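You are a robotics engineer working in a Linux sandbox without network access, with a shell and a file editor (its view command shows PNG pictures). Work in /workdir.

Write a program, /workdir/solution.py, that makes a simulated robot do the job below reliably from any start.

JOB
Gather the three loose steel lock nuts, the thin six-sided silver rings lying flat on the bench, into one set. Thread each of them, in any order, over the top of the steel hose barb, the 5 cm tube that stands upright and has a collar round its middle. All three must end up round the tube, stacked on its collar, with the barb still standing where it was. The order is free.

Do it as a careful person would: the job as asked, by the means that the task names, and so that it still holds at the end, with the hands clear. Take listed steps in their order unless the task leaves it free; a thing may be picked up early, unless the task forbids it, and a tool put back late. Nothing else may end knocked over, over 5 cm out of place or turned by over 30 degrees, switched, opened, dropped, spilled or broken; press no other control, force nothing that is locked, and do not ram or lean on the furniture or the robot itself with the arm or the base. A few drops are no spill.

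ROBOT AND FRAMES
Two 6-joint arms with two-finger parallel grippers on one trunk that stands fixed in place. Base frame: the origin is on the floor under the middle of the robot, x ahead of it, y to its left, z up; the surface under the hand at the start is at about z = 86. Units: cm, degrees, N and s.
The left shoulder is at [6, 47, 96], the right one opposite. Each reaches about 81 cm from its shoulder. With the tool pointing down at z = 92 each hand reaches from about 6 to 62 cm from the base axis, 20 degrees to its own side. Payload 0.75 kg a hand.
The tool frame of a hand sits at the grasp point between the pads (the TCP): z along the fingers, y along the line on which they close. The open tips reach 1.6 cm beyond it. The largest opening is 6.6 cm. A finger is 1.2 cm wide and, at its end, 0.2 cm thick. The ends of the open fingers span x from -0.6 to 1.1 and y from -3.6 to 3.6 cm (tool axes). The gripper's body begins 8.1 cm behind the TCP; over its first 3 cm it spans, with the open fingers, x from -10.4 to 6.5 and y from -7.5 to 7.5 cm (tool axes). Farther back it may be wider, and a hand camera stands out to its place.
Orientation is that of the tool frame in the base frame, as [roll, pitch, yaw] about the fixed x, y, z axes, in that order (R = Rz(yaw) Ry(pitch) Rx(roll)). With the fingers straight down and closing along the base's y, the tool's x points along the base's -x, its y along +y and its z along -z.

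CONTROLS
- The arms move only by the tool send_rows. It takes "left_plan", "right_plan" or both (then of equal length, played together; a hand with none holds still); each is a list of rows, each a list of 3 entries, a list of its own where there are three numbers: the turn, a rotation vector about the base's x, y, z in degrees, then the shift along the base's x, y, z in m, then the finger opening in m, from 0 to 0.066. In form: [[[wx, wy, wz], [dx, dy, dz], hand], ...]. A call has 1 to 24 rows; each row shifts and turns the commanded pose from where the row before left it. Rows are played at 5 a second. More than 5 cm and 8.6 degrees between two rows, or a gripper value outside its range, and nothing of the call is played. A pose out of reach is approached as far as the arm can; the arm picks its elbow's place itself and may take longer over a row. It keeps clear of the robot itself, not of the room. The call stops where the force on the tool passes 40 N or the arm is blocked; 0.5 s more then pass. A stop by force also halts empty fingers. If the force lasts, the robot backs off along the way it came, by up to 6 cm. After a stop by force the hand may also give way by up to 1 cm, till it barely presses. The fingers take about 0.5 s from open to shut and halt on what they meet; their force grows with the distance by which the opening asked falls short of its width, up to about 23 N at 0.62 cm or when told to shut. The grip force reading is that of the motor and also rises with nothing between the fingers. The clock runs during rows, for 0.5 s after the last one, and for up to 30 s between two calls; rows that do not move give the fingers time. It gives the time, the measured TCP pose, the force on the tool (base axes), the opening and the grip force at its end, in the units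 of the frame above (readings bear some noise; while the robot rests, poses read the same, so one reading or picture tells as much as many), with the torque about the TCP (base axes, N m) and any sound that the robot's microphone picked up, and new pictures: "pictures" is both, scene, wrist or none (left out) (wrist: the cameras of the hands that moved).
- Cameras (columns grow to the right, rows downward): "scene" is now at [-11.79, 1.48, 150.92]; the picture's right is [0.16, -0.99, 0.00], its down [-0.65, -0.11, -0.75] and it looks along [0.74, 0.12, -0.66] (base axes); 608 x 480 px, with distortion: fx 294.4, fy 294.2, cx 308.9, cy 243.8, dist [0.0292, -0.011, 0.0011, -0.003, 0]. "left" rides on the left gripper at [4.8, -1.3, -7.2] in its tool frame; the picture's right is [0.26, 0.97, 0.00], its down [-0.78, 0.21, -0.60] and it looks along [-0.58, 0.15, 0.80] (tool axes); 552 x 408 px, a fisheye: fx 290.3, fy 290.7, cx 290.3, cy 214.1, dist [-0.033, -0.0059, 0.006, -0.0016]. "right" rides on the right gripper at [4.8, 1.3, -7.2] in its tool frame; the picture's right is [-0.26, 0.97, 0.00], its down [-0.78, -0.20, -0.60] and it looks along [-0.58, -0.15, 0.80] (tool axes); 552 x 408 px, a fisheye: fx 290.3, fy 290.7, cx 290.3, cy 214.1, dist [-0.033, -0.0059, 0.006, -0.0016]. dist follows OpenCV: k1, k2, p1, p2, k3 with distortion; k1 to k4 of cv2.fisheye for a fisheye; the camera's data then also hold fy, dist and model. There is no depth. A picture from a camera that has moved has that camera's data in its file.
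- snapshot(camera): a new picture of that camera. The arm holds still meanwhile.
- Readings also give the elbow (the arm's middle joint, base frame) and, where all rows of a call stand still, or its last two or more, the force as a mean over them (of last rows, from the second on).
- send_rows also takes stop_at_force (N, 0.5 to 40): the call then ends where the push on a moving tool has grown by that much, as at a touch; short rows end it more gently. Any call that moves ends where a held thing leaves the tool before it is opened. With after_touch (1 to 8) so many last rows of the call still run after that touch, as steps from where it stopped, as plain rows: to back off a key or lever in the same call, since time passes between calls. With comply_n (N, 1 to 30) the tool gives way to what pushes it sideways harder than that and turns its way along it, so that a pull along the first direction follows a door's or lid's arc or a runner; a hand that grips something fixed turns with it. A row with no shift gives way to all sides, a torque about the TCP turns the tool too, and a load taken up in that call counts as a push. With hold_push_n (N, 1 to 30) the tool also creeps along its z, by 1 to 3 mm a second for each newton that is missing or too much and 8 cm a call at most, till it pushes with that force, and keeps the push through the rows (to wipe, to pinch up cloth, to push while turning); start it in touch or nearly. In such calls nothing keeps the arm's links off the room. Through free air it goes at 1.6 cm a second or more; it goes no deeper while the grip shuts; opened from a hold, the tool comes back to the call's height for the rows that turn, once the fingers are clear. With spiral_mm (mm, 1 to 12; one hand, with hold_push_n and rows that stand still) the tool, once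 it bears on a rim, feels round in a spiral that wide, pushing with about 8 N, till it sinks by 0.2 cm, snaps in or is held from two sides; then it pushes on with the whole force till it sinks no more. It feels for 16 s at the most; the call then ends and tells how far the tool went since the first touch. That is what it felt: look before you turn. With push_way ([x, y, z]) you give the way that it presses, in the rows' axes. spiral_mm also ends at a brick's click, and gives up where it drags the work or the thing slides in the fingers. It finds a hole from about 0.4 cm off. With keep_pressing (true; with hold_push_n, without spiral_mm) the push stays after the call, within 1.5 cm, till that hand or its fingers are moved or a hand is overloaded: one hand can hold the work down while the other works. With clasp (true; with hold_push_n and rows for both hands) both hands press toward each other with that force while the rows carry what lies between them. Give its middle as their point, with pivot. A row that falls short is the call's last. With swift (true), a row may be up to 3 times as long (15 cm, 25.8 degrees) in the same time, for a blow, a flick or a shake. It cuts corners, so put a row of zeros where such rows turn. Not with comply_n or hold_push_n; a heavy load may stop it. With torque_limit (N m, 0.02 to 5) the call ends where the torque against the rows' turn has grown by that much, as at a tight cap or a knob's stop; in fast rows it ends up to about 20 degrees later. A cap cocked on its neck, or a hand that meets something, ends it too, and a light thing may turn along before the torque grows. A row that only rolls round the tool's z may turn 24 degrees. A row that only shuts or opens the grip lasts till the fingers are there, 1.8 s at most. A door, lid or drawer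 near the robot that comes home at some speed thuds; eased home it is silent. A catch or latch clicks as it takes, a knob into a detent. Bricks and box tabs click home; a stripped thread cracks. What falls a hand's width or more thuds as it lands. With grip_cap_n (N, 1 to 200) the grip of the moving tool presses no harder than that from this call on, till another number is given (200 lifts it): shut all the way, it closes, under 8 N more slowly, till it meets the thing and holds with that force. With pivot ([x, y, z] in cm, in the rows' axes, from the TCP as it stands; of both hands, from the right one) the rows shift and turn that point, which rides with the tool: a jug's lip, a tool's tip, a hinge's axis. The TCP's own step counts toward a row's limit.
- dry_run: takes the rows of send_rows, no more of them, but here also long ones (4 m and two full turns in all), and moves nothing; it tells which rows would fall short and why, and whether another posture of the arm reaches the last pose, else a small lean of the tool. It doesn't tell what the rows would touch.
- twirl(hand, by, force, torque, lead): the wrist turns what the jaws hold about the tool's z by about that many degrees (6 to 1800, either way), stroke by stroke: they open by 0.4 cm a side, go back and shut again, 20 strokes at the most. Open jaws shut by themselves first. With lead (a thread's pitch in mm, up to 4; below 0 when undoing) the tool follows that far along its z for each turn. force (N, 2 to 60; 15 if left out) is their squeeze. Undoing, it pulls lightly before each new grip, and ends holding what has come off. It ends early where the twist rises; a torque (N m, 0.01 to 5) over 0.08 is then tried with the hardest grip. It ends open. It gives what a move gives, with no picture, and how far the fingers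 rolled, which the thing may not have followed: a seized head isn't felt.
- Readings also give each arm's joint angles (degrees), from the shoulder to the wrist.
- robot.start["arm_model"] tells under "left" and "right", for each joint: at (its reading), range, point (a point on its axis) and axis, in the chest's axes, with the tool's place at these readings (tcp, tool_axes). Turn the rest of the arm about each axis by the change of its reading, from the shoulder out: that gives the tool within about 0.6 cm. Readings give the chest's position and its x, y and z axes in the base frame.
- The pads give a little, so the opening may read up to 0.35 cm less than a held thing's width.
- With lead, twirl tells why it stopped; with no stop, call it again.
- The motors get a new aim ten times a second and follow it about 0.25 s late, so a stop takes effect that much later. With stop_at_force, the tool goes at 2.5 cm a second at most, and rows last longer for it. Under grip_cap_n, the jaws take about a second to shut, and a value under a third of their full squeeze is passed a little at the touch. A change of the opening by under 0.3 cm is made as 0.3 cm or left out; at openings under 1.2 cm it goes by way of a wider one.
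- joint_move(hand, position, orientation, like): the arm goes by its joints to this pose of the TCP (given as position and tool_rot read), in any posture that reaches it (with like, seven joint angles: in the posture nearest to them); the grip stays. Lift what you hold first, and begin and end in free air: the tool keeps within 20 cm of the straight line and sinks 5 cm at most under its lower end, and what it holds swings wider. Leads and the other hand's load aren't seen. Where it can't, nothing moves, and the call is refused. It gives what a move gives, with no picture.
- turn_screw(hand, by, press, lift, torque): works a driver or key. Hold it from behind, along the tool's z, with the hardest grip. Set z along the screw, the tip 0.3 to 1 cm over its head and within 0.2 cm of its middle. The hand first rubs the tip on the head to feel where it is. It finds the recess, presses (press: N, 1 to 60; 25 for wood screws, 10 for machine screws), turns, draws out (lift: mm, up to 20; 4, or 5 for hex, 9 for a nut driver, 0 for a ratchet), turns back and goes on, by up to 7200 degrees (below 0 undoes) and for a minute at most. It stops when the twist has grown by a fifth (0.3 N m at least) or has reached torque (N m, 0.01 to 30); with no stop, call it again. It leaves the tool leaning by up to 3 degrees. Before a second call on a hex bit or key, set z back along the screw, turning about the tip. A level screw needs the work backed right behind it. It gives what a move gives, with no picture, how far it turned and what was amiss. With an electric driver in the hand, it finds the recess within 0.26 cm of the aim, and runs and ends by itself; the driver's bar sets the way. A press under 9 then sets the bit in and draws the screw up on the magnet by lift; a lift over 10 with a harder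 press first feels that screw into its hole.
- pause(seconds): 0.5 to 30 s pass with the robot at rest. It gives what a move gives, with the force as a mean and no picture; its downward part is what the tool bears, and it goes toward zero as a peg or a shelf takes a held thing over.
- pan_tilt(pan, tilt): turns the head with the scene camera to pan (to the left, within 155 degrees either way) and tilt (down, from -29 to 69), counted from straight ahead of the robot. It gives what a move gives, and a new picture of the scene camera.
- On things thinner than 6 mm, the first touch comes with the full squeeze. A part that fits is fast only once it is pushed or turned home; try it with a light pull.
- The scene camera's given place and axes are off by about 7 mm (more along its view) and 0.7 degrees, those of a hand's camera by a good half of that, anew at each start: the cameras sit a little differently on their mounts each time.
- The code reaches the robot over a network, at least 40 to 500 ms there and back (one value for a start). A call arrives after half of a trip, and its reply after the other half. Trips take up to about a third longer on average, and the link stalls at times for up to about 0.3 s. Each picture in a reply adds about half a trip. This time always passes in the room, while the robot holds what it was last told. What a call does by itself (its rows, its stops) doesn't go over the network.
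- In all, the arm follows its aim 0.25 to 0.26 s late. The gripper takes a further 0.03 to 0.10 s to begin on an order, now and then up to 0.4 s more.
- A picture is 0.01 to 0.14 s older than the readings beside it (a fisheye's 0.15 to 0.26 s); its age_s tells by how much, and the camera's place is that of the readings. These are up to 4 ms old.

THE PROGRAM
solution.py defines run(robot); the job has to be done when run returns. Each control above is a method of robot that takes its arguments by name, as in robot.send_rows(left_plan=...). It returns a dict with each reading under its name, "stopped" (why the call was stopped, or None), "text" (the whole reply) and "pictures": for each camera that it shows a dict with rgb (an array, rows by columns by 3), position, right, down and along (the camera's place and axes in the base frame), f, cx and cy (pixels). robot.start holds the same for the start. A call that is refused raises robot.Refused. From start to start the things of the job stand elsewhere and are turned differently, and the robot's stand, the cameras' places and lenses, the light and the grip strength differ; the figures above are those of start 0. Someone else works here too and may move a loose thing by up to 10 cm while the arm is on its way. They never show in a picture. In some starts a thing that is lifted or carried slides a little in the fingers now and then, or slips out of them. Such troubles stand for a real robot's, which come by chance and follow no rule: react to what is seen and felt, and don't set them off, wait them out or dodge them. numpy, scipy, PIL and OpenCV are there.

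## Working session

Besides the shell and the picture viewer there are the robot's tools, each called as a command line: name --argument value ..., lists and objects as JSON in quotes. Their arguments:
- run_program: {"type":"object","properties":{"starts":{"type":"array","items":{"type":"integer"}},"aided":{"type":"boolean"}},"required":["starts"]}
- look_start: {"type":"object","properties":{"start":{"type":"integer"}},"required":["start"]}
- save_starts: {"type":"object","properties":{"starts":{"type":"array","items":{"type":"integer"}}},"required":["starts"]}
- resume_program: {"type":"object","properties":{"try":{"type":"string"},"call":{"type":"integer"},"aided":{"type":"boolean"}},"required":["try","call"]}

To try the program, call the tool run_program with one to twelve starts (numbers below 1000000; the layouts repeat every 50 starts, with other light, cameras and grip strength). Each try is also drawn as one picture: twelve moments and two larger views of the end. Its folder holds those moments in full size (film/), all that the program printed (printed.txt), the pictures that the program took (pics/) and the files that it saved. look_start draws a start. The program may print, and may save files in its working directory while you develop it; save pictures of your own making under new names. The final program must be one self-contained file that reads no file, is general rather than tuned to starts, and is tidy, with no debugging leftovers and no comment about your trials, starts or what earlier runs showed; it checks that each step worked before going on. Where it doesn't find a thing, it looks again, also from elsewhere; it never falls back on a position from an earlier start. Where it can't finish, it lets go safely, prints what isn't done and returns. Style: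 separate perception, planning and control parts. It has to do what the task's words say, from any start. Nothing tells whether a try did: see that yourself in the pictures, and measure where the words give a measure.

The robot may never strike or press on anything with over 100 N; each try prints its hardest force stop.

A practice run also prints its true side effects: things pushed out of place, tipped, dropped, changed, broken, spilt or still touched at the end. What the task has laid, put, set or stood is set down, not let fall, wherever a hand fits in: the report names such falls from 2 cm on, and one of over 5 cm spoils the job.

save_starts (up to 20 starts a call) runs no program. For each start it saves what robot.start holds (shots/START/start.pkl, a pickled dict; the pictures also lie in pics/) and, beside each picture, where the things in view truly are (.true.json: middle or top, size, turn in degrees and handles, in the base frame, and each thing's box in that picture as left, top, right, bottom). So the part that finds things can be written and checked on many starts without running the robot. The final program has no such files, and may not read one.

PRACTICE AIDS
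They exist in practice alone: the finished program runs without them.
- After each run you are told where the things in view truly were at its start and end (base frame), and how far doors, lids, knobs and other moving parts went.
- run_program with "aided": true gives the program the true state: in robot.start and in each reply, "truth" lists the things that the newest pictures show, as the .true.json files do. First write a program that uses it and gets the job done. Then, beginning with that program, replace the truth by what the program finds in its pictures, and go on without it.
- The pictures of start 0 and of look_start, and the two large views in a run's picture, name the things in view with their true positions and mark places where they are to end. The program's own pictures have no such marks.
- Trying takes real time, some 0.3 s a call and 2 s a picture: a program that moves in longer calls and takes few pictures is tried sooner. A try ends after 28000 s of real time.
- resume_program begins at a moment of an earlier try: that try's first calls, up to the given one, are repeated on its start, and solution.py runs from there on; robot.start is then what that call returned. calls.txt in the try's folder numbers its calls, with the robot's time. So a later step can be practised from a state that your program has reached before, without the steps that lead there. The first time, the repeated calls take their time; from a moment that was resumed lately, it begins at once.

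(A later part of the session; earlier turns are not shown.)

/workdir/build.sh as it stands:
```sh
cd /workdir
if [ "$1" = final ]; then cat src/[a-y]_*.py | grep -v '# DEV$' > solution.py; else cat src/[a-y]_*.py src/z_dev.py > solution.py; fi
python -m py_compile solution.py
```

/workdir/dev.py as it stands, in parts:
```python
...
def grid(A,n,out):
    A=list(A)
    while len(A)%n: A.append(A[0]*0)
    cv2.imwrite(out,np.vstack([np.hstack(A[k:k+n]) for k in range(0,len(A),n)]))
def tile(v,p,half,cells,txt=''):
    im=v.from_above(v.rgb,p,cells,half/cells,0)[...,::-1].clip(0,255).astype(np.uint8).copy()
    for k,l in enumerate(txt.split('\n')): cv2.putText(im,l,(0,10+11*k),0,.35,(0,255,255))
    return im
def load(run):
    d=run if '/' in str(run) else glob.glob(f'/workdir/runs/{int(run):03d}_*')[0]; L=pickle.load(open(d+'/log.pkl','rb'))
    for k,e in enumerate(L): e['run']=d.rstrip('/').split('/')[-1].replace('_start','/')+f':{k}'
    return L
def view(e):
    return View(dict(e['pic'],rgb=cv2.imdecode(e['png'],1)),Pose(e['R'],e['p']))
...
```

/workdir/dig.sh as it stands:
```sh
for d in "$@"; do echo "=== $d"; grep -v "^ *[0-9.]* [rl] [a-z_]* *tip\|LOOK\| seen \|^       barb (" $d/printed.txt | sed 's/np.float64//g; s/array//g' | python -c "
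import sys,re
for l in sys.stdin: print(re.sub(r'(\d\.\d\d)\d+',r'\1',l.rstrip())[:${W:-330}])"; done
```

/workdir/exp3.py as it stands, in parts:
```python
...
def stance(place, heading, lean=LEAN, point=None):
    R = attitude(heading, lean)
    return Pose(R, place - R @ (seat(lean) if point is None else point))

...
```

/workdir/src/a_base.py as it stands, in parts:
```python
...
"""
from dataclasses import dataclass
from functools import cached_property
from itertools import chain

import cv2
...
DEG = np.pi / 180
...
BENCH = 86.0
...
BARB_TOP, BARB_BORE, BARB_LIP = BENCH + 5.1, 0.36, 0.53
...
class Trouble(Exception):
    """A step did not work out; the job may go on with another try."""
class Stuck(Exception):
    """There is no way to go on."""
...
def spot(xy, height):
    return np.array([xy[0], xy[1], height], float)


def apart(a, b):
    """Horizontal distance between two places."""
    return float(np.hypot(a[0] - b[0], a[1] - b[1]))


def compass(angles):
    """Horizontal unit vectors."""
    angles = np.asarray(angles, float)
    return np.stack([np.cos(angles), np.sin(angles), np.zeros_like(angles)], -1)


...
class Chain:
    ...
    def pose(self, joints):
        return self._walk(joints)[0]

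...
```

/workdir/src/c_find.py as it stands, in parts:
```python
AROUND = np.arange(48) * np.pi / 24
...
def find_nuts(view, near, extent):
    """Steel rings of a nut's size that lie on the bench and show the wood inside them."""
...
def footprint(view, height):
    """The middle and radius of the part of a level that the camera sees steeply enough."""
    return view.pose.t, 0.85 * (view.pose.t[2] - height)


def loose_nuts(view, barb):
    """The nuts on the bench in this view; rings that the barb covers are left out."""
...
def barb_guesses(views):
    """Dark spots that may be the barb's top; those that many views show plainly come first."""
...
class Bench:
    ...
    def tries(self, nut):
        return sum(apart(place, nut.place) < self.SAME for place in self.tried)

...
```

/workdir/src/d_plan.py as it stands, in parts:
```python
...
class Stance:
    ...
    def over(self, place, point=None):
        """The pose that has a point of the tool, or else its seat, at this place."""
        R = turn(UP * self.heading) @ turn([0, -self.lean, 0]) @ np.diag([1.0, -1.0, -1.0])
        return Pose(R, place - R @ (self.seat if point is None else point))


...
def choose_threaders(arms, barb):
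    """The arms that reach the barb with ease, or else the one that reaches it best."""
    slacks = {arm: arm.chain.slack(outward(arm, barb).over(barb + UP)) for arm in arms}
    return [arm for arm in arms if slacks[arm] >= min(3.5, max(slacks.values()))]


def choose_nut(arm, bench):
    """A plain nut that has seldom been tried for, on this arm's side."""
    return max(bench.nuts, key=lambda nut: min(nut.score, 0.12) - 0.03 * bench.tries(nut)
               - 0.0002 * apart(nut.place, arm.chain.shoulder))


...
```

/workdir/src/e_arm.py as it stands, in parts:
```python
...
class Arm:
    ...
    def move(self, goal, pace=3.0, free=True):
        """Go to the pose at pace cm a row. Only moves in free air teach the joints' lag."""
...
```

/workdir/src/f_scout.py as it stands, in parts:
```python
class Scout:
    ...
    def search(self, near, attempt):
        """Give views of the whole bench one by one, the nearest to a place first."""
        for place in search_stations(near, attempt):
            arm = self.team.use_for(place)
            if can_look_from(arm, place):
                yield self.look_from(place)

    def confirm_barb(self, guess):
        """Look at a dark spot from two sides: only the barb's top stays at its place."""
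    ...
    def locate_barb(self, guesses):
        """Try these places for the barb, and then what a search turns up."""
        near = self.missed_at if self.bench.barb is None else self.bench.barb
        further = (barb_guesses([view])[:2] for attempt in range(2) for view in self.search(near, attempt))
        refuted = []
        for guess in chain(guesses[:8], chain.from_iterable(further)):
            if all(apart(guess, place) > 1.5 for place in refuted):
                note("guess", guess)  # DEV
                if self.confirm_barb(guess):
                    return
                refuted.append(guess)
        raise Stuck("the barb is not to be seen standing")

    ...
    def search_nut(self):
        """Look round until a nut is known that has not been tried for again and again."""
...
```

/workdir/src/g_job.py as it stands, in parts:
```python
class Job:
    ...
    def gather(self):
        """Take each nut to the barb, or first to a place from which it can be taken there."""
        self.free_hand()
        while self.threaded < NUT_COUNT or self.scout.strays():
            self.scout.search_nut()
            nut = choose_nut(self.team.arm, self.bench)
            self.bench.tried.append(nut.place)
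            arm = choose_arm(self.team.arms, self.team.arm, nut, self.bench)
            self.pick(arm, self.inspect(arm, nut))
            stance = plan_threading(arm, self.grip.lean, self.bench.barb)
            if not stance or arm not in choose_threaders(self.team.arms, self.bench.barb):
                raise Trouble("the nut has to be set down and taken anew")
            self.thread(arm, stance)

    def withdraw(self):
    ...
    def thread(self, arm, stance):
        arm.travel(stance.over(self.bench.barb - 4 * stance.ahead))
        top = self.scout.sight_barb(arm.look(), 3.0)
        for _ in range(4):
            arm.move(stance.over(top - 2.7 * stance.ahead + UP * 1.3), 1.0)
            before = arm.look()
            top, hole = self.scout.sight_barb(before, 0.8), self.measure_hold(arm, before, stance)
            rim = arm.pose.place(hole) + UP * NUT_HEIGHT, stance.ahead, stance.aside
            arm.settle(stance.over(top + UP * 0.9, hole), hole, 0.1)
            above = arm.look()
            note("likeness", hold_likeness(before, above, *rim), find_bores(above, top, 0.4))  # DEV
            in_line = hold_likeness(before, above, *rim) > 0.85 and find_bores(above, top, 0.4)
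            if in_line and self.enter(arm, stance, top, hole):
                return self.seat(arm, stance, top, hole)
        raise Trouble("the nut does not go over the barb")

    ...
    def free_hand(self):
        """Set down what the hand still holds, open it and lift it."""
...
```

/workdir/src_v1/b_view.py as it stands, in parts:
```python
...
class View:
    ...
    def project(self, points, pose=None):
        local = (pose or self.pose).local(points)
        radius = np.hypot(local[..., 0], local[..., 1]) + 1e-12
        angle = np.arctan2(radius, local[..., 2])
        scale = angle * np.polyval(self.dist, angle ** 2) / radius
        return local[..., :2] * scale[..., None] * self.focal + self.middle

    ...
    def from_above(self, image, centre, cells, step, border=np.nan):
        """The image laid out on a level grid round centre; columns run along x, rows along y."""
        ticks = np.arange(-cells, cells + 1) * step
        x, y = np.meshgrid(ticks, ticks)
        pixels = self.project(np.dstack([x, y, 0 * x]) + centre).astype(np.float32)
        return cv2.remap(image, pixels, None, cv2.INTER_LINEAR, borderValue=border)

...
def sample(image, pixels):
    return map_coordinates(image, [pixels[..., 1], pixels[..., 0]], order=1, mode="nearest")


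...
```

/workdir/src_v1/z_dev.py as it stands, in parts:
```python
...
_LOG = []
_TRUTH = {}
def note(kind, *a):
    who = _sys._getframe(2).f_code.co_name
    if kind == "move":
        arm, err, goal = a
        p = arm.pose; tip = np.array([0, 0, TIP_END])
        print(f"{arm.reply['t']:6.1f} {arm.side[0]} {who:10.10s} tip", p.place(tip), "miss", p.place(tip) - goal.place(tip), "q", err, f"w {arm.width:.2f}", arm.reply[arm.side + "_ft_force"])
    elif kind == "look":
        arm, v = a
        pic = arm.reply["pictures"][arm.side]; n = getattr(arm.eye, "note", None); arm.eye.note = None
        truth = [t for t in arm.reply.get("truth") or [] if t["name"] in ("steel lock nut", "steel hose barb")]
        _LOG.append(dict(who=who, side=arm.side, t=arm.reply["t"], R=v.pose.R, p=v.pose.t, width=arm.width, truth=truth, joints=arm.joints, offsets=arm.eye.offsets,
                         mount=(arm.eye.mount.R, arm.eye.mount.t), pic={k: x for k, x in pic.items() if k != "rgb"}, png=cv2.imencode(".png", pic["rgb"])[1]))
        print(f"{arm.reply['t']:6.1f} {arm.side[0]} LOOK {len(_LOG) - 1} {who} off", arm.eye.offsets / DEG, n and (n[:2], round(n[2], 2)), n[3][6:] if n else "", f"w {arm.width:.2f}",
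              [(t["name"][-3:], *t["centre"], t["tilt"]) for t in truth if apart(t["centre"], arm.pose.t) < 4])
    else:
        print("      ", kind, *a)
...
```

```bash
cd /workdir; python - <<'E'
p='/workdir/src/a_base.py'; s=open(p).read()
s=s.replace("from itertools import chain\n","").replace("from dataclasses import","import itertools\nfrom dataclasses import")
open(p,'w').write(s)
p='/workdir/src/f_scout.py'; s=open(p).read()
a=s.index("        further = ("); b=s.index('        raise Stuck("the barb is not')
s=s[:a]+'''        further = (guess for attempt in range(2) for view in self.search(near, attempt)
                   for guess in barb_guesses([view])[:2])
        refuted = []
        for guess in itertools.chain(guesses[:8], further):
            if sum(apart(guess, place) < 1.5 for place in refuted) < 2:
                note("guess", guess)  # DEV
                if self.confirm_barb(guess):
                    return
                refuted.append(guess)
'''+s[b:]
open(p,'w').write(s)
p='/workdir/src/g_job.py'; s=open(p).read()
s=s.replace('''            self.scout.search_nut()
''','''            if len(self.bench.tried) >= self.TRIES:
                raise Stuck("too many tries have failed")
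            self.scout.search_nut()
''')
s=s.replace('''            if not stance or arm not in choose_threaders(self.team.arms, self.bench.barb):
                raise Trouble("the nut has to be set down and taken anew")
            self.thread(arm, stance)
''','''            if stance and arm in choose_threaders(self.team.arms, self.bench.barb):
                self.thread(arm, stance)
            self.free_hand()
''')
s=s.replace("        for _ in range(4):\n            arm.move(stance.over(top - 2.7","        for least in (0.85, 0.75, 0.65, 0.55):\n            arm.move(stance.over(top - 2.7")
s=s.replace("*rim) > 0.85 and","*rim) > least and")
open(p,'w').write(s)
p='/workdir/src/z_dev.py'; s=open(p).read()
s=s.replace('''_TRUTH = {}
''','''_NOTES = open("notes.txt", "w")
_print = print
def _write(*a):
    _print(*a, file=_NOTES, flush=True)
def print(*a):
    _write(*a); _print(*a)
''')
a=s.index("def note"); s=s[:a]+s[a:].replace("print(","_write(")
open(p,'w').write(s)
E
sed -i 's/printed.txt/notes.txt/; s/\\|^       barb (/\\|^       bore /' dig.sh; sh build.sh; cat src/z_dev.py | head -14
cat > t12.py <<'E'
from dev import *
for d in sys.argv[1:]:
  for e in load(d):
    if e['who'] not in('look_from','sight'): continue
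    v=view(e); c,ext=footprint(v,BENCH)
    T=[t['centre'] for t in e['truth'] if 'nut' in t['name'] and t['centre'][2]<86.5]; B=[t['centre'] for t in e['truth'] if 'barb' in t['name']]
    N=loose_nuts(v,spot(B[0] if B else (100,0),BARB_TOP))
    for n in N:
        if not any(apart(n.place,t)<2 for t in T): print(e['run'],'false',n)
    for t in T:
        if apart(t,c)<ext-1.5 and not any(apart(n.place,t)<2 for n in N): print(e['run'],'missed',t,v.project(spot(t,86.2)).round(),e['width'])
E
python t12.py runs/011* runs/012*
```

```text
import pickle as _pickle, sys as _sys, os as _os
np.set_printoptions(precision=2, suppress=True, linewidth=220)
_LOG = []
_NOTES = open("notes.txt", "w")
_print = print
def _write(*a):
    _print(*a, file=_NOTES, flush=True)
def print(*a):
    _write(*a); _print(*a)
def note(kind, *a):
    who = _sys._getframe(2).f_code.co_name
    if kind == "move":
        arm, err, goal = a
        p = arm.pose; tip = np.array([0, 0, TIP_END])
011/6:3 missed [28.0, -6.4, 86.2] [295.  -8.] 6.6
011/6:4 missed [28.0, -6.4, 86.2] [378. 174.] 6.6
011/6:4 missed [23.1, 10.2, 86.2] [271. -11.] 6.6
011/6:13 missed [28.0, -6.4, 86.2] [426. 212.] 6.6
012/50:5 missed [43.5, -12.1, 86.2] [437. 224.] 6.6
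012/50:10 missed [39.5, 1.6, 86.2] [257. -15.] 6.6
012/50:13 missed [43.5, -12.1, 86.2] [250. -21.] 6.6
012/50:14 false Nut(place=array([63.34,  0.06, 86.  ]), yaw=np.float64(0.055360587460572104), score=0.1312604546546936, corners=np.float64(0.0006074947137225317))
012/50:15 missed [30.7, 18.0, 86.2] [409. 273.] 6.6
012/50:20 missed [39.5, 1.6, 86.2] [465. 215.] 6.6
012/57:12 missed [35.1, 14.8, 86.2] [114. 255.] 6.6
012/57:15 missed [35.1, 14.8, 86.2] [412. 216.] 6.6
012/57:16 missed [28.2, -1.8, 86.2] [385. 183.] 6.6
012/57:17 missed [28.7, -14.2, 86.2] [290.  -4.] 6.6
012/57:18 false Nut(place=array([63.08, -4.34, 86.  ]), yaw=np.float64(0.039292003591347345), score=0.16706499457359314, corners=np.float64(0.0012249107033024946))
012/57:22 missed [35.1, 14.8, 86.2] [152. 167.] 6.6
012/57:22 missed [28.2, -1.8, 86.2] [312.   3.] 6.6
012/57:25 false Nut(place=array([62.95, -4.41, 86.  ]), yaw=np.float64(-0.17409489268423406), score=0.11820948123931885, corners=np.float64(0.001339318282130591))
012/57:29 missed [28.2, -1.8, 86.2] [331.  -2.] 6.6
012/57:48 missed [39.7, 18.9, 86.2] [157. 196.] 3.29
012/57:61 false Nut(place=array([ 54.3 , -27.73,  86.  ]), yaw=np.float64(0.3215671748556506), score=0.045112356543540955, corners=np.float64(0.010761376919173029))
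012/72:5 missed [21.7, -0.9, 86.2] [153. 187.] 6.61
012/72:21 missed [21.7, -0.9, 86.2] [392. 262.] 3.29
012/72:22 missed [21.7, -0.9, 86.2] [403. 283.] 3.29
012/77:2 missed [36.6, -20.6, 86.2] [406. 174.] 6.6
012/77:4 missed [31.1, 11.5, 86.2] [367. -21.] 6.6
012/77:8 missed [23.5, 16.7, 86.2] [408. 195.] 6.6
012/77:9 missed [23.5, 16.7, 86.2] [360. 232.] 6.6
012/77:14 missed [31.1, 11.5, 86.2] [371. 315.] 6.6
```

```bash
cd /workdir; python - <<'E'
p='/workdir/src/d_plan.py'; s=open(p).read()
s=s.replace('''min(nut.score, 0.12) - 0.03 * bench.tries(nut)
               - 0.0002''','''min(nut.score, 0.12) + min(nut.corners, 0.01)
               - 0.03 * bench.tries(nut) - 0.0002''')
open(p,'w').write(s)
E
sh build.sh; python - <<'E'
import json,glob,numpy as np
for k in range(30):
    T={}
    for f in glob.glob(f'/workdir/shots/{k}/pics/*.true.json'):
        j=json.load(open(f)); j=j if isinstance(j,list) else j.get('things',j)
        for t in j:
            if 'lock nut' in t['name'] or 'hose barb' in t['name']: T[tuple(t['centre'][:2])]=t['name'][-3:]
    d=lambda p:(round(np.hypot(p[0]-6,p[1]+47)),round(np.hypot(p[0]-6,p[1]-47)))
    B=[p for p in T if T[p]=='arb']; N=[p for p in T if T[p]=='nut']
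    print(k,'barb',[(p,d(p)) for p in B],'nuts',[(d(p),round(float(np.hypot(*np.subtract(p,B[0]))),1) if B else 0) for p in N])
E
```

```text
0 barb [((45.6, -9.4), (55, 69))] nuts [((70, 38), 31.2), ((51, 70), 3.4), ((59, 56), 12.6)]
1 barb [((39.5, -1.6), (56, 59))] nuts [((72, 46), 18.2), ((44, 58), 14.9), ((68, 35), 24.0)]
2 barb [((29.2, 10.1), (62, 44))] nuts [((69, 60), 20.8), ((34, 77), 36.0), ((55, 43), 8.8)]
3 barb [((23.7, -1.5), (49, 52))] nuts [((61, 51), 14.3), ((40, 64), 12.7), ((73, 38), 24.4)]
4 barb [((42.4, 5.7), (64, 55))] nuts [((59, 55), 5.0), ((38, 66), 25.7), ((68, 46), 8.9)]
5 barb [((39.6, -11.0), (49, 67))] nuts [((60, 58), 12.9), ((41, 79), 13.3), ((62, 51), 17.5)]
6 barb [((34.3, 6.4), (60, 49))] nuts [((52, 56), 8.9), ((46, 58), 14.3), ((60, 41), 11.8)]
7 barb [((51.8, -4.8), (62, 69))] nuts [((68, 43), 25.7), ((40, 65), 24.9), ((50, 54), 23.8)]
8 barb [((31.7, -8.0), (47, 61))] nuts [((68, 48), 21.3), ((36, 71), 12.1), ((65, 41), 21.6)]
9 barb [((22.5, -6.1), (44, 56))] nuts [((84, 33), 39.8), ((57, 60), 18.9), ((54, 45), 11.0)]
10 barb [((32.1, -13.1), (43, 66))] nuts [((58, 62), 15.6), ((32, 81), 15.9), ((58, 41), 24.3)]
11 barb [((27.5, -9.7), (43, 61))] nuts [((57, 48), 14.5), ((32, 69), 11.0), ((62, 48), 18.8)]
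12 barb [((33.3, 13.0), (66, 44))] nuts [((54, 51), 12.2), ((39, 68), 29.2), ((59, 41), 10.8)]
13 barb [((42.8, 0.9), (60, 59))] nuts [((65, 40), 18.9), ((48, 56), 15.7), ((64, 37), 22.9)]
14 barb [((21.8, 3.1), (53, 47))] nuts [((73, 42), 21.7), ((54, 71), 28.3), ((72, 30), 19.8)]
15 barb [((24.9, -7.2), (44, 57))] nuts [((65, 40), 21.7), ((55, 53), 11.0), ((64, 36), 22.6)]
16 barb [((48.9, -4.1), (61, 67))] nuts [((70, 51), 17.1), ((37, 70), 24.0), ((49, 59), 16.4)]
17 barb [((40.8, 6.9), (64, 53))] nuts [((53, 51), 14.4), ((57, 61), 9.5), ((59, 42), 16.8)]
18 barb [((39.8, -6.6), (53, 63))] nuts [((72, 38), 27.9), ((51, 69), 5.9), ((61, 51), 13.1)]
19 barb [((36.7, -5.2), (52, 61))] nuts [((81, 43), 31.4), ((39, 64), 14.2), ((66, 33), 27.2)]
20 barb [((44.3, -6.8), (56, 66))] nuts [((78, 47), 27.7), ((48, 59), 13.3), ((70, 42), 25.1)]
21 barb [((45.1, 7.1), (67, 56))] nuts [((75, 56), 8.1), ((52, 57), 15.0), ((60, 44), 17.0)]
22 barb [((32.8, -13.7), (43, 66))] nuts [((68, 37), 31.6), ((41, 64), 4.0), ((49, 50), 16.9)]
23 barb [((33.2, 3.1), (57, 52))] nuts [((63, 55), 8.1), ((43, 66), 16.3), ((57, 45), 8.1)]
24 barb [((41.7, -0.1), (59, 59))] nuts [((72, 46), 16.7), ((47, 64), 11.8), ((72, 35), 24.3)]
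25 barb [((43.6, 17.4), (75, 48))] nuts [((75, 55), 7.5), ((56, 56), 19.0), ((60, 43), 18.2)]
26 barb [((39.6, -11.5), (49, 67))] nuts [((72, 61), 23.6), ((48, 57), 12.2), ((74, 45), 29.7)]
27 barb [((27.2, 9.7), (61, 43))] nuts [((64, 43), 4.3), ((40, 74), 31.7), ((66, 35), 7.9)]
28 barb [((22.7, 6.0), (56, 44))] nuts [((76, 50), 26.0), ((47, 73), 29.9), ((43, 60), 16.2)]
29 barb [((41.6, 12.7), (70, 49))] nuts [((64, 51), 5.3), ((56, 58), 14.4), ((73, 44), 6.2)]
```

run_program --starts '[60,66,70,76,52,79]' --aided true

```text
start 60: the program ran to its end; ended at 377 s after 208 calls; force stops 0; side effects: none; picture: runs/013_start60/film.png
truly, at the start (base frame, cm): steel lock nut middle [43.1, -2.1, 86.2], turned -18.0 degrees; steel hose barb middle [32.1, -13.1, 88.6], turned 28.0 degrees; steel lock nut middle [32.7, -29.0, 86.2], turned -82.0 degrees; steel lock nut middle [21.3, 8.7, 86.2], turned 27.0 degrees; green tray for passed parts middle [52.5, -32.5, 87.1], turned -90.0 degrees; brass nozzle middle [54.8, -29.1, 87.1], turned 164.0 degrees; brass nozzle middle [54.8, -32.4, 87.1], turned -42.0 degrees; brass nozzle middle [54.7, -34.9, 87.1], turned 90.0 degrees; bronze bush middle [53.3, -4.0, 86.5], turned -90.0 degrees; blue plastic cradle middle [54.4, -6.6, 86.4], turned -113.0 degrees; white flanged bearing middle [55.9, -2.1, 86.4], turned -90.0 degrees; brass fork contact middle [57.5, 1.8, 86.6], turned -166.0 degrees; parts scale tare button middle [48.9, 26.0, 87.9], slid to -0.0 (shut 0.0, open 0.2); white plastic roller middle [57.4, -4.7, 86.5], turned -68.0 degrees; nickel pipe union middle [58.8, -0.4, 86.7], turned 173.0 degrees; threaded brass nipple middle [57.1, -7.7, 86.9], turned 178.0 degrees
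truly, at the end (base frame, cm): steel lock nut middle [32.1, -13.1, 89.0], turned -42.0 degrees; steel hose barb middle [32.1, -13.1, 88.6], turned 28.0 degrees; steel lock nut middle [32.0, -13.1, 88.6], turned -103.0 degrees; steel lock nut middle [32.1, -13.2, 89.4], turned 28.0 degrees; sponge middle [40.0, 58.0, 87.6]; parts scale tare button middle [48.9, 26.0, 87.9], slid to -0.0 (shut 0.0, open 0.2); green tray for passed parts middle [52.5, -32.5, 87.1], turned -90.0 degrees; bronze bush middle [52.1, 47.5, 86.9], turned -136.0 degrees; brass nozzle middle [54.7, -34.9, 87.1], turned 90.0 degrees; brass nozzle middle [54.8, -32.4, 87.1], turned -42.0 degrees; brass nozzle middle [54.8, -29.1, 87.1], turned 164.0 degrees; threaded brass nipple middle [52.7, 52.0, 87.3], turned 46.0 degrees; bronze bush middle [52.5, 54.5, 86.9], turned -99.0 degrees; parts scale middle [57.5, 31.5, 86.9], turned -90.0 degrees; steel tray for unwashed parts middle [54.5, 51.5, 86.9], turned -90.0 degrees; brass nozzle middle [57.1, 48.1, 87.1], turned -116.0 degrees
truly, parts that move: parts scale tare button slides from 0 (shut) to 2 (open) mm: -0 at the start, -0 to -0 on the way, -0 at the end; lid of the ink pad turns from 0 (shut) to 180 (open) degrees: 180 at the start, 180 to 180 on the way, 180 at the end
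Trying again: there is no room to grip the nut.
Trying again: the right arm was stopped: stopped in row 4 (right hand): the held thing left the tool; the commanded pose is now the measured one.
Trying again: no nut lies where one was expected.
Trying again: no nut lies where one was expected.
All three nuts are on the barb.

start 66: the program ran to its end; ended at 349 s after 198 calls; force stops 0; side effects: none; picture: runs/013_start66/film.png
truly, at the start (base frame, cm): steel lock nut middle [43.2, 12.0, 86.2], turned 137.0 degrees; steel hose barb middle [48.9, -4.1, 88.6], turned 110.0 degrees; steel lock nut middle [30.0, -18.9, 86.2], turned -148.0 degrees; steel lock nut middle [32.6, -5.6, 86.2], turned -143.0 degrees; parts scale tare button middle [53.9, 26.0, 87.9], slid to -0.0 (shut 0.0, open 0.2); bronze bush middle [58.3, -4.0, 86.5], turned -90.0 degrees; brass fork contact middle [62.5, 1.8, 86.6], turned -166.0 degrees; white flanged bearing middle [60.9, -2.1, 86.4], turned -90.0 degrees; blue plastic cradle middle [59.4, -6.6, 86.4], turned -113.0 degrees; nickel pipe union middle [63.8, -0.4, 86.7], turned 173.0 degrees; white plastic roller middle [62.4, -4.7, 86.5], turned -68.0 degrees; threaded brass nipple middle [62.1, -7.7, 86.9], turned 178.0 degrees; parts scale middle [62.5, 31.5, 86.9], turned -90.0 degrees; threaded nickel sleeve middle [65.3, -4.8, 86.7], turned -174.0 degrees; knurled brass screw middle [68.5, 0.8, 86.5], turned -168.0 degrees; brass nozzle middle [65.6, -8.4, 86.7], turned -171.0 degrees
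truly, at the end (base frame, cm): steel lock nut middle [48.8, -4.2, 89.4], turned 60.0 degrees; steel hose barb middle [48.9, -4.1, 88.6], turned 110.0 degrees; steel lock nut middle [48.8, -4.0, 88.6], turned -180.0 degrees; steel lock nut middle [48.9, -4.2, 89.0], turned 180.0 degrees; sponge middle [45.0, 58.0, 87.6]; green tray for passed parts middle [57.5, -32.5, 87.1], turned -90.0 degrees; brass nozzle middle [59.7, -34.9, 87.1], turned 90.0 degrees; brass nozzle middle [59.8, -32.4, 87.1], turned -42.0 degrees; brass nozzle middle [59.8, -29.1, 87.1], turned 164.0 degrees; threaded brass nipple middle [57.7, 52.0, 87.3], turned 46.0 degrees; bronze bush middle [57.5, 54.5, 86.9], turned -99.0 degrees; steel tray for unwashed parts middle [59.5, 51.5, 86.9], turned -90.0 degrees; parts scale middle [62.5, 31.5, 86.9], turned -90.0 degrees; brass nozzle middle [62.1, 48.1, 87.1], turned -116.0 degrees; pen middle [64.2, -47.5, 86.5], turned -86.0 degrees; ink pad middle [55.0, -64.0, 86.7], turned -90.0 degrees
truly, parts that move: parts scale tare button slides from 0 (shut) to 2 (open) mm: -0 at the start, -0 to -0 on the way, -0 at the end
Trying again: no nut lies where one was expected.
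All three nuts are on the barb.

start 70: the program ran to its end; ended at 531 s after 261 calls; force stops 0; side effects: none; picture: runs/013_start70/film.png
truly, at the start (base frame, cm): steel lock nut middle [45.1, 20.9, 86.2], turned 59.0 degrees; steel hose barb middle [44.3, -6.8, 88.6], turned 87.0 degrees; steel lock nut middle [31.0, -6.2, 86.2], turned 132.0 degrees; steel lock nut middle [35.7, 16.8, 86.2], turned -179.0 degrees; bronze bush middle [58.3, -4.0, 86.5], turned -90.0 degrees; blue plastic cradle middle [59.4, -6.6, 86.4], turned -113.0 degrees; parts scale tare button middle [53.9, 26.0, 87.9], slid to -0.0 (shut 0.0, open 0.2); threaded brass nipple middle [62.1, -7.7, 86.9], turned 178.0 degrees; white flanged bearing middle [60.9, -2.1, 86.4], turned -90.0 degrees; white plastic roller middle [62.4, -4.7, 86.5], turned -68.0 degrees; brass nozzle middle [59.8, -29.1, 87.1], turned 164.0 degrees; brass fork contact middle [62.5, 1.8, 86.6], turned -166.0 degrees; nickel pipe union middle [63.8, -0.4, 86.7], turned 173.0 degrees; green tray for passed parts middle [57.5, -32.5, 87.1], turned -90.0 degrees; brass nozzle middle [65.6, -8.4, 86.7], turned -171.0 degrees; threaded nickel sleeve middle [65.3, -4.8, 86.7], turned -174.0 degrees
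truly, at the end (base frame, cm): steel lock nut middle [44.3, -6.9, 89.0], turned 22.0 degrees; steel hose barb middle [44.3, -6.8, 88.6], turned 87.0 degrees; steel lock nut middle [44.3, -6.8, 88.6], turned 121.0 degrees; steel lock nut middle [44.3, -6.8, 89.4], turned 122.0 degrees; sponge middle [45.0, 58.0, 87.6]; green tray for passed parts middle [57.5, -32.5, 87.1], turned -90.0 degrees; brass nozzle middle [59.7, -34.9, 87.1], turned 90.0 degrees; brass nozzle middle [59.8, -32.4, 87.1], turned -42.0 degrees; brass nozzle middle [59.8, -29.1, 87.1], turned 164.0 degrees; threaded brass nipple middle [57.6, 52.1, 87.3], turned 46.0 degrees; parts scale middle [62.5, 31.5, 86.9], turned -90.0 degrees; steel tray for unwashed parts middle [59.5, 51.5, 86.9], turned -90.0 degrees; pen middle [64.2, -47.5, 86.5], turned -86.0 degrees; ink pad middle [55.0, -64.0, 86.7], turned -90.0 degrees; threaded brass nipple middle [62.0, 55.0, 87.3], turned 82.0 degrees
truly, parts that move: parts scale tare button slides from 0 (shut) to 2 (open) mm: -0 at the start, -0 to -0 on the way, -0 at the end
Trying again: the right arm was stopped: stopped in row 9 (right hand): the held thing left the tool; the commanded pose is now the measured one.
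All three nuts are on the barb.

start 76: the program ran to its end; ended at 1317 s after 640 calls; force stops 0; side effects: none; picture: runs/013_start76/film.png
truly, at the start (base frame, cm): steel lock nut middle [52.9, 8.0, 86.2], turned 13.0 degrees; steel hose barb middle [39.6, -11.5, 88.6], turned 150.0 degrees; steel lock nut middle [29.3, -4.9, 86.2], turned 79.0 degrees; steel lock nut middle [40.5, 18.2, 86.2], turned -29.0 degrees; bronze bush middle [58.3, 1.0, 86.5], turned -90.0 degrees; blue plastic cradle middle [59.4, -1.6, 86.4], turned -113.0 degrees; brass nozzle middle [59.8, -24.1, 87.1], turned 164.0 degrees; green tray for passed parts middle [57.5, -27.5, 87.1], turned -90.0 degrees; threaded brass nipple middle [62.1, -2.7, 86.9], turned 178.0 degrees; white flanged bearing middle [60.9, 2.9, 86.4], turned -90.0 degrees; white plastic roller middle [62.4, 0.3, 86.5], turned -68.0 degrees; brass nozzle middle [59.8, -27.4, 87.1], turned -42.0 degrees; parts scale tare button middle [53.9, 31.0, 87.9], slid to -0.0 (shut 0.0, open 0.2); brass nozzle middle [59.7, -29.9, 87.1], turned 90.0 degrees; brass nozzle middle [65.6, -3.4, 86.7], turned -171.0 degrees; threaded nickel sleeve middle [65.3, 0.2, 86.7], turned -174.0 degrees
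truly, at the end (base frame, cm): steel lock nut middle [52.9, 8.0, 86.2], turned 13.0 degrees; steel hose barb middle [39.6, -11.5, 88.6], turned 150.0 degrees; steel lock nut middle [39.6, -11.6, 88.6], turned 63.0 degrees; steel lock nut middle [39.5, -11.5, 89.0], turned -38.0 degrees; parts scale tare button middle [53.9, 31.0, 87.9], slid to -0.0 (shut 0.0, open 0.2); sponge middle [45.0, 63.0, 87.6]; green tray for passed parts middle [57.5, -27.5, 87.1], turned -90.0 degrees; brass nozzle middle [59.7, -29.9, 87.1], turned 90.0 degrees; brass nozzle middle [59.8, -27.4, 87.1], turned -42.0 degrees; bronze bush middle [57.1, 52.5, 86.9], turned -136.0 degrees; brass nozzle middle [59.8, -24.1, 87.1], turned 164.0 degrees; parts scale middle [62.5, 36.5, 86.9], turned -90.0 degrees; threaded brass nipple middle [57.7, 57.0, 87.3], turned 46.0 degrees; ink pad middle [55.0, -59.0, 86.7], turned -90.0 degrees; bronze bush middle [57.5, 59.5, 86.9], turned -99.0 degrees; pen middle [64.2, -42.5, 86.5], turned -86.0 degrees
truly, parts that move: parts scale tare button slides from 0 (shut) to 2 (open) mm: -0 at the start, -0 to -0 on the way, -0 at the end; start key of the cleaner slides from 0 (shut) to 2 (open) mm: -0 at the start, -0 to -0 on the way, -0 at the end; zero key of the tester slides from 0 (shut) to 2 (open) mm: -0 at the start, -0 to -0 on the way, -0 at the end; ram of the tester slides from 0 (shut) to 76 (open) mm: -0 at the start, -0 to -0 on the way, -0 at the end; power switch of the dryer turns from 9 (shut) to -9 (open) degrees: 9 at the start, 9 to 9 on the way, 9 at the end; lid of the ink pad turns from 0 (shut) to 180 (open) degrees: 180 at the start, 180 to 180 on the way, 180 at the end; vice jaw slides from 0 (shut) to 80 (open) mm: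 0 at the start, 0 to 0 on the way, 0 at the end; vice screw bar turns from 0 (shut) to 200 (open) degrees: 0 at the start, 0 to 0 on the way, 0 at the end
Trying again: no nut lies where one was expected.
Trying again: the left arm was stopped: stopped in row 9 (left hand): the held thing left the tool; the commanded pose is now the measured one.
Trying again: the right arm was stopped: stopped in row 6 (right hand): the held thing left the tool; the commanded pose is now the measured one.
Trying again: no nut lies where one was expected.
Trying again: no nut lies where one was expected.
Trying again: no nut lies where one was expected.
Trying again: no nut lies where one was expected.
Trying again: no nut lies where one was expected.
Trying again: no nut lies where one was expected.
Trying again: no nut lies where one was expected.
Trying again: no nut lies where one was expected.
Trying again: no nut lies where one was expected.
Trying again: no nut lies where one was expected.
Not done: no further nut is to be seen. 2 of 3 nuts were threaded.

start 52: the program ran to its end; ended at 1396 s after 703 calls; force stops 0; side effects: none; picture: runs/013_start52/film.png
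truly, at the start (base frame, cm): steel lock nut middle [49.6, 5.9, 86.2], turned -7.0 degrees; steel hose barb middle [29.2, 10.1, 88.6], turned 18.0 degrees; steel lock nut middle [32.1, -25.8, 86.2], turned -123.0 degrees; steel lock nut middle [21.3, 6.3, 86.2], turned -18.0 degrees; green tray for passed parts middle [52.5, -27.5, 87.1], turned -90.0 degrees; brass nozzle middle [54.8, -24.1, 87.1], turned 164.0 degrees; blue plastic cradle middle [54.4, -1.6, 86.4], turned -113.0 degrees; bronze bush middle [53.3, 1.0, 86.5], turned -90.0 degrees; brass nozzle middle [54.8, -27.4, 87.1], turned -42.0 degrees; threaded brass nipple middle [57.1, -2.7, 86.9], turned 178.0 degrees; brass nozzle middle [54.7, -29.9, 87.1], turned 90.0 degrees; white plastic roller middle [57.4, 0.3, 86.5], turned -68.0 degrees; white flanged bearing middle [55.9, 2.9, 86.4], turned -90.0 degrees; brass nozzle middle [60.6, -3.4, 86.7], turned -171.0 degrees; threaded nickel sleeve middle [60.3, 0.2, 86.7], turned -174.0 degrees; parts scale tare button middle [48.9, 31.0, 87.9], slid to -0.0 (shut 0.0, open 0.2)
truly, at the end (base frame, cm): steel lock nut middle [49.6, 5.9, 86.2], turned -7.0 degrees; steel hose barb middle [29.2, 10.1, 88.6], turned 18.0 degrees; steel lock nut middle [29.2, 10.1, 89.0], turned -97.0 degrees; steel lock nut middle [29.2, 10.1, 88.6], turned -13.0 degrees; parts scale tare button middle [48.9, 31.0, 87.9], slid to -0.0 (shut 0.0, open 0.2); green tray for passed parts middle [52.5, -27.5, 87.1], turned -90.0 degrees; brass nozzle middle [54.7, -29.9, 87.1], turned 90.0 degrees; sponge middle [40.0, 63.0, 87.6]; brass nozzle middle [54.8, -27.4, 87.1], turned -42.0 degrees; bronze bush middle [52.1, 52.5, 86.9], turned -136.0 degrees; parts scale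 middle [57.5, 36.5, 86.9], turned -90.0 degrees; brass nozzle middle [54.8, -24.1, 87.1], turned 164.0 degrees; ink pad middle [50.0, -59.0, 86.7], turned -90.0 degrees; threaded brass nipple middle [52.7, 57.0, 87.3], turned 46.0 degrees; pen middle [59.2, -42.5, 86.5], turned -86.0 degrees; steel tray for unwashed parts middle [54.5, 56.5, 86.9], turned -90.0 degrees
truly, parts that move: parts scale tare button slides from 0 (shut) to 2 (open) mm: -0 at the start, -0 to -0 on the way, -0 at the end; on key of the height gauge slides from 0 (shut) to 2 (open) mm: -0 at the start, -0 to -0 on the way, -0 at the end; lid of the ink pad turns from 0 (shut) to 180 (open) degrees: 180 at the start, 180 to 180 on the way, 180 at the end; degreaser spray trigger turns from 0 (shut) to 20 (open) degrees: -0 at the start, -0 to -0 on the way, -0 at the end; zero key of the tester slides from 0 (shut) to 2 (open) mm: -0 at the start, -0 to -0 on the way, -0 at the end; ram of the tester slides from 0 (shut) to 76 (open) mm: -0 at the start, -0 to -0 on the way, -0 at the end; vice screw bar turns from 0 (shut) to 200 (open) degrees: 0 at the start, 0 to 0 on the way, 0 at the end; timer of the cleaner turns from -120 (shut) to 120 (open) degrees: -120 at the start, -120 to -120 on the way, -120 at the end
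Trying again: the nut has turned.
Trying again: no nut lies where one was expected.
Trying again: no nut lies where one was expected.
Trying again: no nut lies where one was expected.
Trying again: no nut lies where one was expected.
Trying again: no nut lies where one was expected.
Trying again: no nut lies where one was expected.
Trying again: no nut lies where one was expected.
Trying again: no nut lies where one was expected.
Trying again: no nut lies where one was expected.
Trying again: no nut lies where one was expected.
Trying again: no nut lies where one was expected.
Trying again: no nut lies where one was expected.
Trying again: no nut lies where one was expected.
Trying again: the nut has turned.
Trying again: no nut lies where one was expected.
Trying again: no nut lies where one was expected.
Not done: no further nut is to be seen. 2 of 3 nuts were threaded.

start 79: the program ran to its end; ended at 446 s after 229 calls; force stops 0; side effects: none; picture: runs/013_start79/film.png
truly, at the start (base frame, cm): steel lock nut middle [39.0, 8.1, 86.2], turned 101.0 degrees; steel hose barb middle [41.6, 12.7, 88.6], turned -161.0 degrees; steel lock nut middle [38.1, -1.3, 86.2], turned 173.0 degrees; steel lock nut middle [38.8, 18.2, 86.2], turned -77.0 degrees; parts scale tare button middle [48.9, 36.0, 87.9], slid to -0.0 (shut 0.0, open 0.2); brass nozzle middle [54.8, -19.1, 87.1], turned 164.0 degrees; green tray for passed parts middle [52.5, -22.5, 87.1], turned -90.0 degrees; blue plastic cradle middle [54.4, 3.4, 86.4], turned -113.0 degrees; brass nozzle middle [54.8, -22.4, 87.1], turned -42.0 degrees; threaded brass nipple middle [57.1, 2.3, 86.9], turned 178.0 degrees; white plastic roller middle [57.4, 5.3, 86.5], turned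 -68.0 degrees; parts scale middle [57.5, 41.5, 86.9], turned -90.0 degrees; brass nozzle middle [60.6, 1.6, 86.7], turned -171.0 degrees; nickel pipe union middle [58.8, 9.6, 86.7], turned 173.0 degrees; brass fork contact middle [57.5, 11.8, 86.6], turned -166.0 degrees; slotted brass collet middle [64.5, 1.4, 86.6], turned -93.0 degrees
truly, at the end (base frame, cm): steel lock nut middle [41.6, 12.8, 89.0], turned 100.0 degrees; steel hose barb middle [41.6, 12.7, 88.6], turned -161.0 degrees; steel lock nut middle [41.5, 12.7, 89.4], turned 162.0 degrees; parts scale tare button middle [48.9, 36.0, 87.9], slid to -0.0 (shut 0.0, open 0.2); green tray for passed parts middle [52.5, -22.5, 87.1], turned -90.0 degrees; ink pad middle [50.0, -54.0, 86.7], turned -90.0 degrees; brass nozzle middle [54.7, -24.9, 87.1], turned 90.0 degrees; parts scale middle [57.5, 41.5, 86.9], turned -90.0 degrees; brass nozzle middle [54.8, -22.4, 87.1], turned -42.0 degrees; brass nozzle middle [54.8, -19.1, 87.1], turned 164.0 degrees; pen middle [59.2, -37.5, 86.5], turned -86.0 degrees; sponge middle [40.0, 68.0, 87.6]; lid of the ink pad middle [57.3, -54.0, 86.4], turned to 180.0 degrees (shut 0.0, open 180.0); vice jaw middle [21.0, -75.0, 93.0], slid to 0.0 (shut 0.0, open 8.0); steel tray for unwashed parts middle [54.5, 61.5, 86.9], turned -90.0 degrees; brass fork contact middle [57.5, 11.8, 86.6], turned -166.0 degrees
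truly, parts that move: parts scale tare button slides from 0 (shut) to 2 (open) mm: -0 at the start, -0 to -0 on the way, -0 at the end; lid of the ink pad turns from 0 (shut) to 180 (open) degrees: 180 at the start, 180 to 180 on the way, 180 at the end; vice jaw slides from 0 (shut) to 80 (open) mm: 0 at the start, 0 to 0 on the way, 0 at the end
Trying again: the nut does not lie level in the fingers.
Trying again: no nut lies where one was expected.
All three nuts are on the barb.
```

```bash
cd /workdir; W=260 sh dig.sh runs/013_start76 runs/013_start52 | head -90; for d in runs/013_start76 runs/013_start52; do echo $d; grep -B2 "Trying again: \(no nut\|the nut has\)" $d/notes.txt | grep -v "^--" | sed 's/off.*w / /' | cut -c1-200 | head -24; done
```

```text
=== runs/013_start76
       mount 0.86
       mount 0.77
       guess [ 39.62 -12.1   91.1 ]
       map [ 39.61 -12.11  91.1 ] [([39.5, 18.0], 0.28, 0.01), ([51.9, 7.8], 0.28, 0.01), ([28.1, -5.1], 0.4, 0.02)]
       grip right [29.47 -5.35 86.  ] 78.67 27.0 20.89 5.46
       hold -0.27 0.02 -0.03 -0.00 0.95
       likeness 0.94 [(([ 39.79, -12.1 ,  91.1 ]), 1.16)]
       enter [-0.17 -0.02 -0.91] [(([0.19, 0.08, 0.91]), 1.02)]
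       guess [ 39.62 -12.12  91.1 ]
Trying again: no nut lies where one was expected.
       grip left [39.41 17.99 86.  ] 272.36 27.0 21.29 28.51
Trying again: the left arm was stopped: stopped in row 9 (left hand): the held thing left the tool; the commanded pose is now the measured one.
       grip left [39.16 18.21 86.  ] 274.41 27.0 21.89 28.69
       grip right [33.56 -0.27 86.  ] -2.13 27.0 9.39 9.57
Trying again: the right arm was stopped: stopped in row 6 (right hand): the held thing left the tool; the commanded pose is now the measured one.
       grip right [33.32 -0.05 86.  ] -0.27 27.0 9.57 9.91
       hold 0.09 0.02 -0.02 -0.04 0.95
       likeness 0.96 [(([ 39.59, -12.11,  91.1 ]), 1.13)]
       enter [ 0.04  0.12 -0.71] [(([ 0.08, -0.05,  0.71]), 1.45)]
       guess [ 39.65 -12.12  91.1 ]
Trying again: no nut lies where one was expected.
Trying again: no nut lies where one was expected.
       grip left [51.76  7.74 86.  ] 257.71 27.0 3.51 21.14
Trying again: no nut lies where one was expected.
Trying again: no nut lies where one was expected.
Trying again: no nut lies where one was expected.
Trying again: no nut lies where one was expected.
Trying again: no nut lies where one was expected.
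Trying again: no nut lies where one was expected.
Trying again: no nut lies where one was expected.
Trying again: no nut lies where one was expected.
Not done: no further nut is to be seen. 2 of 3 nuts were threaded.
=== runs/013_start52
       mount 0.97
       mount 0.98
       guess [29.09 10.75 91.1 ]
       map [28.96 10.74 91.1 ] [([49.5, 6.9], 0.2, 0.03), ([32.6, -25.4], 0.3, 0.03), ([21.2, 6.8], 0.37, 0.03)]
       grip left [21.21  6.75 86.  ] 284.86 27.0 26.02 3.26
       hold 0.05 -0.01 -0.04 0.00 0.93
       likeness 0.97 [(([28.91, 10.7 , 91.1 ]), 0.91)]
       enter [-0.06 -0.06 -0.8 ] [(([ 0.17, -0.02,  0.8 ]), 0.79)]
       guess [28.98 10.7  91.1 ]
       grip left [49.38  6.84 86.  ] 264.62 27.0 6.06 14.83
Trying again: the nut has turned.
       grip right [ 32.52 -25.5   86.  ] 58.02 27.0 33.87 33.82
       hold -0.06 0.00 -0.03 -0.00 0.97
       likeness 0.96 [(([29.56, 10.43, 91.1 ]), 1.11)]
       enter [ 0.01  0.09 -0.63] [(([0.11, 0.04, 0.63]), 1.18)]
       guess [29.4  10.37 91.1 ]
Trying again: no nut lies where one was expected.
Trying again: no nut lies where one was expected.
Trying again: no nut lies where one was expected.
Trying again: no nut lies where one was expected.
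Trying again: no nut lies where one was expected.
Trying again: no nut lies where one was expected.
Trying again: no nut lies where one was expected.
Trying again: no nut lies where one was expected.
Trying again: no nut lies where one was expected.
Trying again: no nut lies where one was expected.
       grip left [49.4   6.79 86.  ] 289.56 27.0 9.07 9.24
Trying again: no nut lies where one was expected.
Trying again: no nut lies where one was expected.
Trying again: no nut lies where one was expected.
       grip left [49.42  6.7  86.  ] 266.10 27.0 6.17 14.24
Trying again: the nut has turned.
Trying again: no nut lies where one was expected.
Trying again: no nut lies where one was expected.
Not done: no further nut is to be seen. 2 of 3 nuts were threaded.
runs/013_start76
 164.1 l LOOK 28 inspect  6.61 [('nut', 52.9, 8.0, 86.2, 0)]
       seen [([51.88, 7.83], 0.19, 0.003, 27)]
Trying again: no nut lies where one was expected.
 362.9 l LOOK 50 inspect  6.61 [('nut', 52.9, 8.0, 86.2, 0)]
       seen [([51.8, 7.78], 0.21, 0.01, -14)]
Trying again: no nut lies where one was expected.
 381.9 l LOOK 52 inspect  6.61 [('nut', 52.9, 8.0, 86.2, 0)]
       seen [([51.82, 7.72], 0.21, 0.008, -17)]
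Trying again: no nut lies where one was expected.
 457.6 l LOOK 67 pick  3.31 [('nut', 52.9, 8.0, 86.2, 0)]
       seen []
Trying again: no nut lies where one was expected.
 768.4 l LOOK 130 inspect  6.61 []
       seen []
Trying again: no nut lies where one was expected.
 783.5 l LOOK 134 inspect  6.61 []
       seen []
Trying again: no nut lies where one was expected.
 791.5 l LOOK 136 inspect  6.61 []
       seen []
Trying again: no nut lies where one was expected.
 817.5 l LOOK 143 inspect  6.61 []
       seen []
Trying again: no nut lies where one was expected.
runs/013_start52
 157.8 l LOOK 29 pick  3.31 [('nut', 49.6, 5.9, 86.2, 0)]
       seen [([49.32, 6.77], 0.05, 0.041, -9)]
Trying again: the nut has turned.
 239.1 l LOOK 40 inspect  6.61 [('nut', 49.6, 5.9, 86.2, 0)]
       seen [([49.4, 6.82], 0.2, 0.008, 21)]
Trying again: no nut lies where one was expected.
 246.2 l LOOK 42 inspect  6.61 [('nut', 49.6, 5.9, 86.2, 0)]
       seen []
Trying again: no nut lies where one was expected.
 557.1 l LOOK 107 inspect  6.61 []
       seen []
Trying again: no nut lies where one was expected.
 582.9 l LOOK 115 inspect  6.61 []
       seen []
Trying again: no nut lies where one was expected.
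 608.6 l LOOK 123 inspect  6.61 []
       seen []
Trying again: no nut lies where one was expected.
 857.2 r LOOK 188 inspect  6.61 []
       seen []
Trying again: no nut lies where one was expected.
 875.1 l LOOK 191 inspect  6.61 []
       seen [([49.51, 6.78], 0.29, 0.058, -6)]
Trying again: no nut lies where one was expected.
```

```bash
cd /workdir; cat > t13.py <<'E'
from dev import *
A=[]
for d,P in (('runs/013_start76',(51.85,7.8,86.3)),('runs/013_start52',(49.4,6.8,86.3))):
  n=0
  for e in load(d):
    v=view(e)
    if e['side']=='left' and apart(v.pose.t,P)<6 and n<10:
        n+=1; F=find_nuts(v,P,1.0); p=F[0][0] if F else np.array(P)
        w=np.mean(sample(v.steel,v.project(p+.97*compass(AROUND)))*np.exp(6j*AROUND))
        A.append(tile(v,p,2.0,70,f"{e['run']} {e['who']}\n{F[0][1] if F else 0:.2f} c{abs(w):.3f} {np.angle(w)/6/DEG:.0f}"))
        s=v.from_above(v.steel,p,70,2/70,0); s=((s-np.median(s))*400+100).clip(0,255).astype(np.uint8); A[-1]=np.vstack([A[-1],np.dstack([s]*3)])
grid(A,10,'v/a.png')
E
python t13.py
```

```text
(no output)
```

View /workdir/v/a.png

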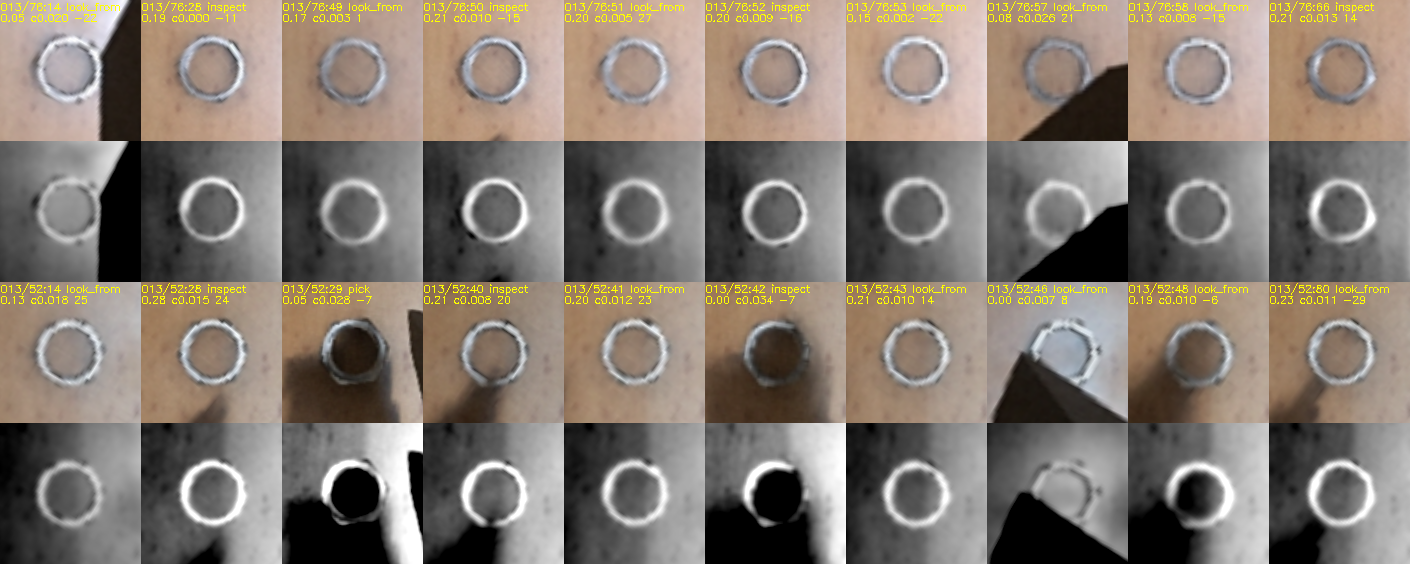

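```bash
cd /workdir; cat > mkset.py <<'E'
from dev import *
import os
# close-ups of loose nuts with the true yaw; place from the best of several detectors near the truth
S=[]
for d in sorted(glob.glob('runs/0*')):
  if not os.path.exists(d+'/log.pkl') or int(d[5:8])<11: continue
  L=load(d)
  for e in L:
    v=None
    for t in e['truth']:
      if 'nut' in t['name'] and t['centre'][2]<86.3 and t['tilt']<3:
        h=e['p'][2]-86; ang=np.degrees(np.arctan(apart(t['centre'],e['p'])/h))
        if ang<40: S.append(dict(e=e,t=t,ang=ang,h=h))
print(len(S),S[0]['t'],sum(s['ang']<12 for s in S))
pickle.dump(S,open('v/set.pkl','wb'))
E
python mkset.py
cat > t14.py <<'E'
from dev import *
S=pickle.load(open('v/set.pkl','rb'))
A=[]
for s in S:
    if s['e']['run'] in('013/76:28','013/76:50','013/76:66','013/76:67','013/52:28','013/52:29','013/52:40','013/52:42') and s['ang']<12:
        v=view(s['e']); P=np.array((51.85,7.8,86.3) if '76' in s['e']['run'] else (49.4,6.8,86.3))
        b=v.from_above(v.blueness,P,85,1.6/85,0); b=((b-np.median(b))*500+80).clip(0,255).astype(np.uint8)
        A.append(np.vstack([tile(v,P,1.6,85,s['e']['run']),np.dstack([b]*3)]))
grid(A,8,'v/a.png')
E
python t14.py
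```

```text
703 {'name': 'steel lock nut', 'centre': [32.1, -2.2, 86.2], 'size': [2.1, 1.8, 0.4], 'yaw': -119.0, 'tilt': 0, 'foot_top_z': [86.0, 86.4]} 226
```

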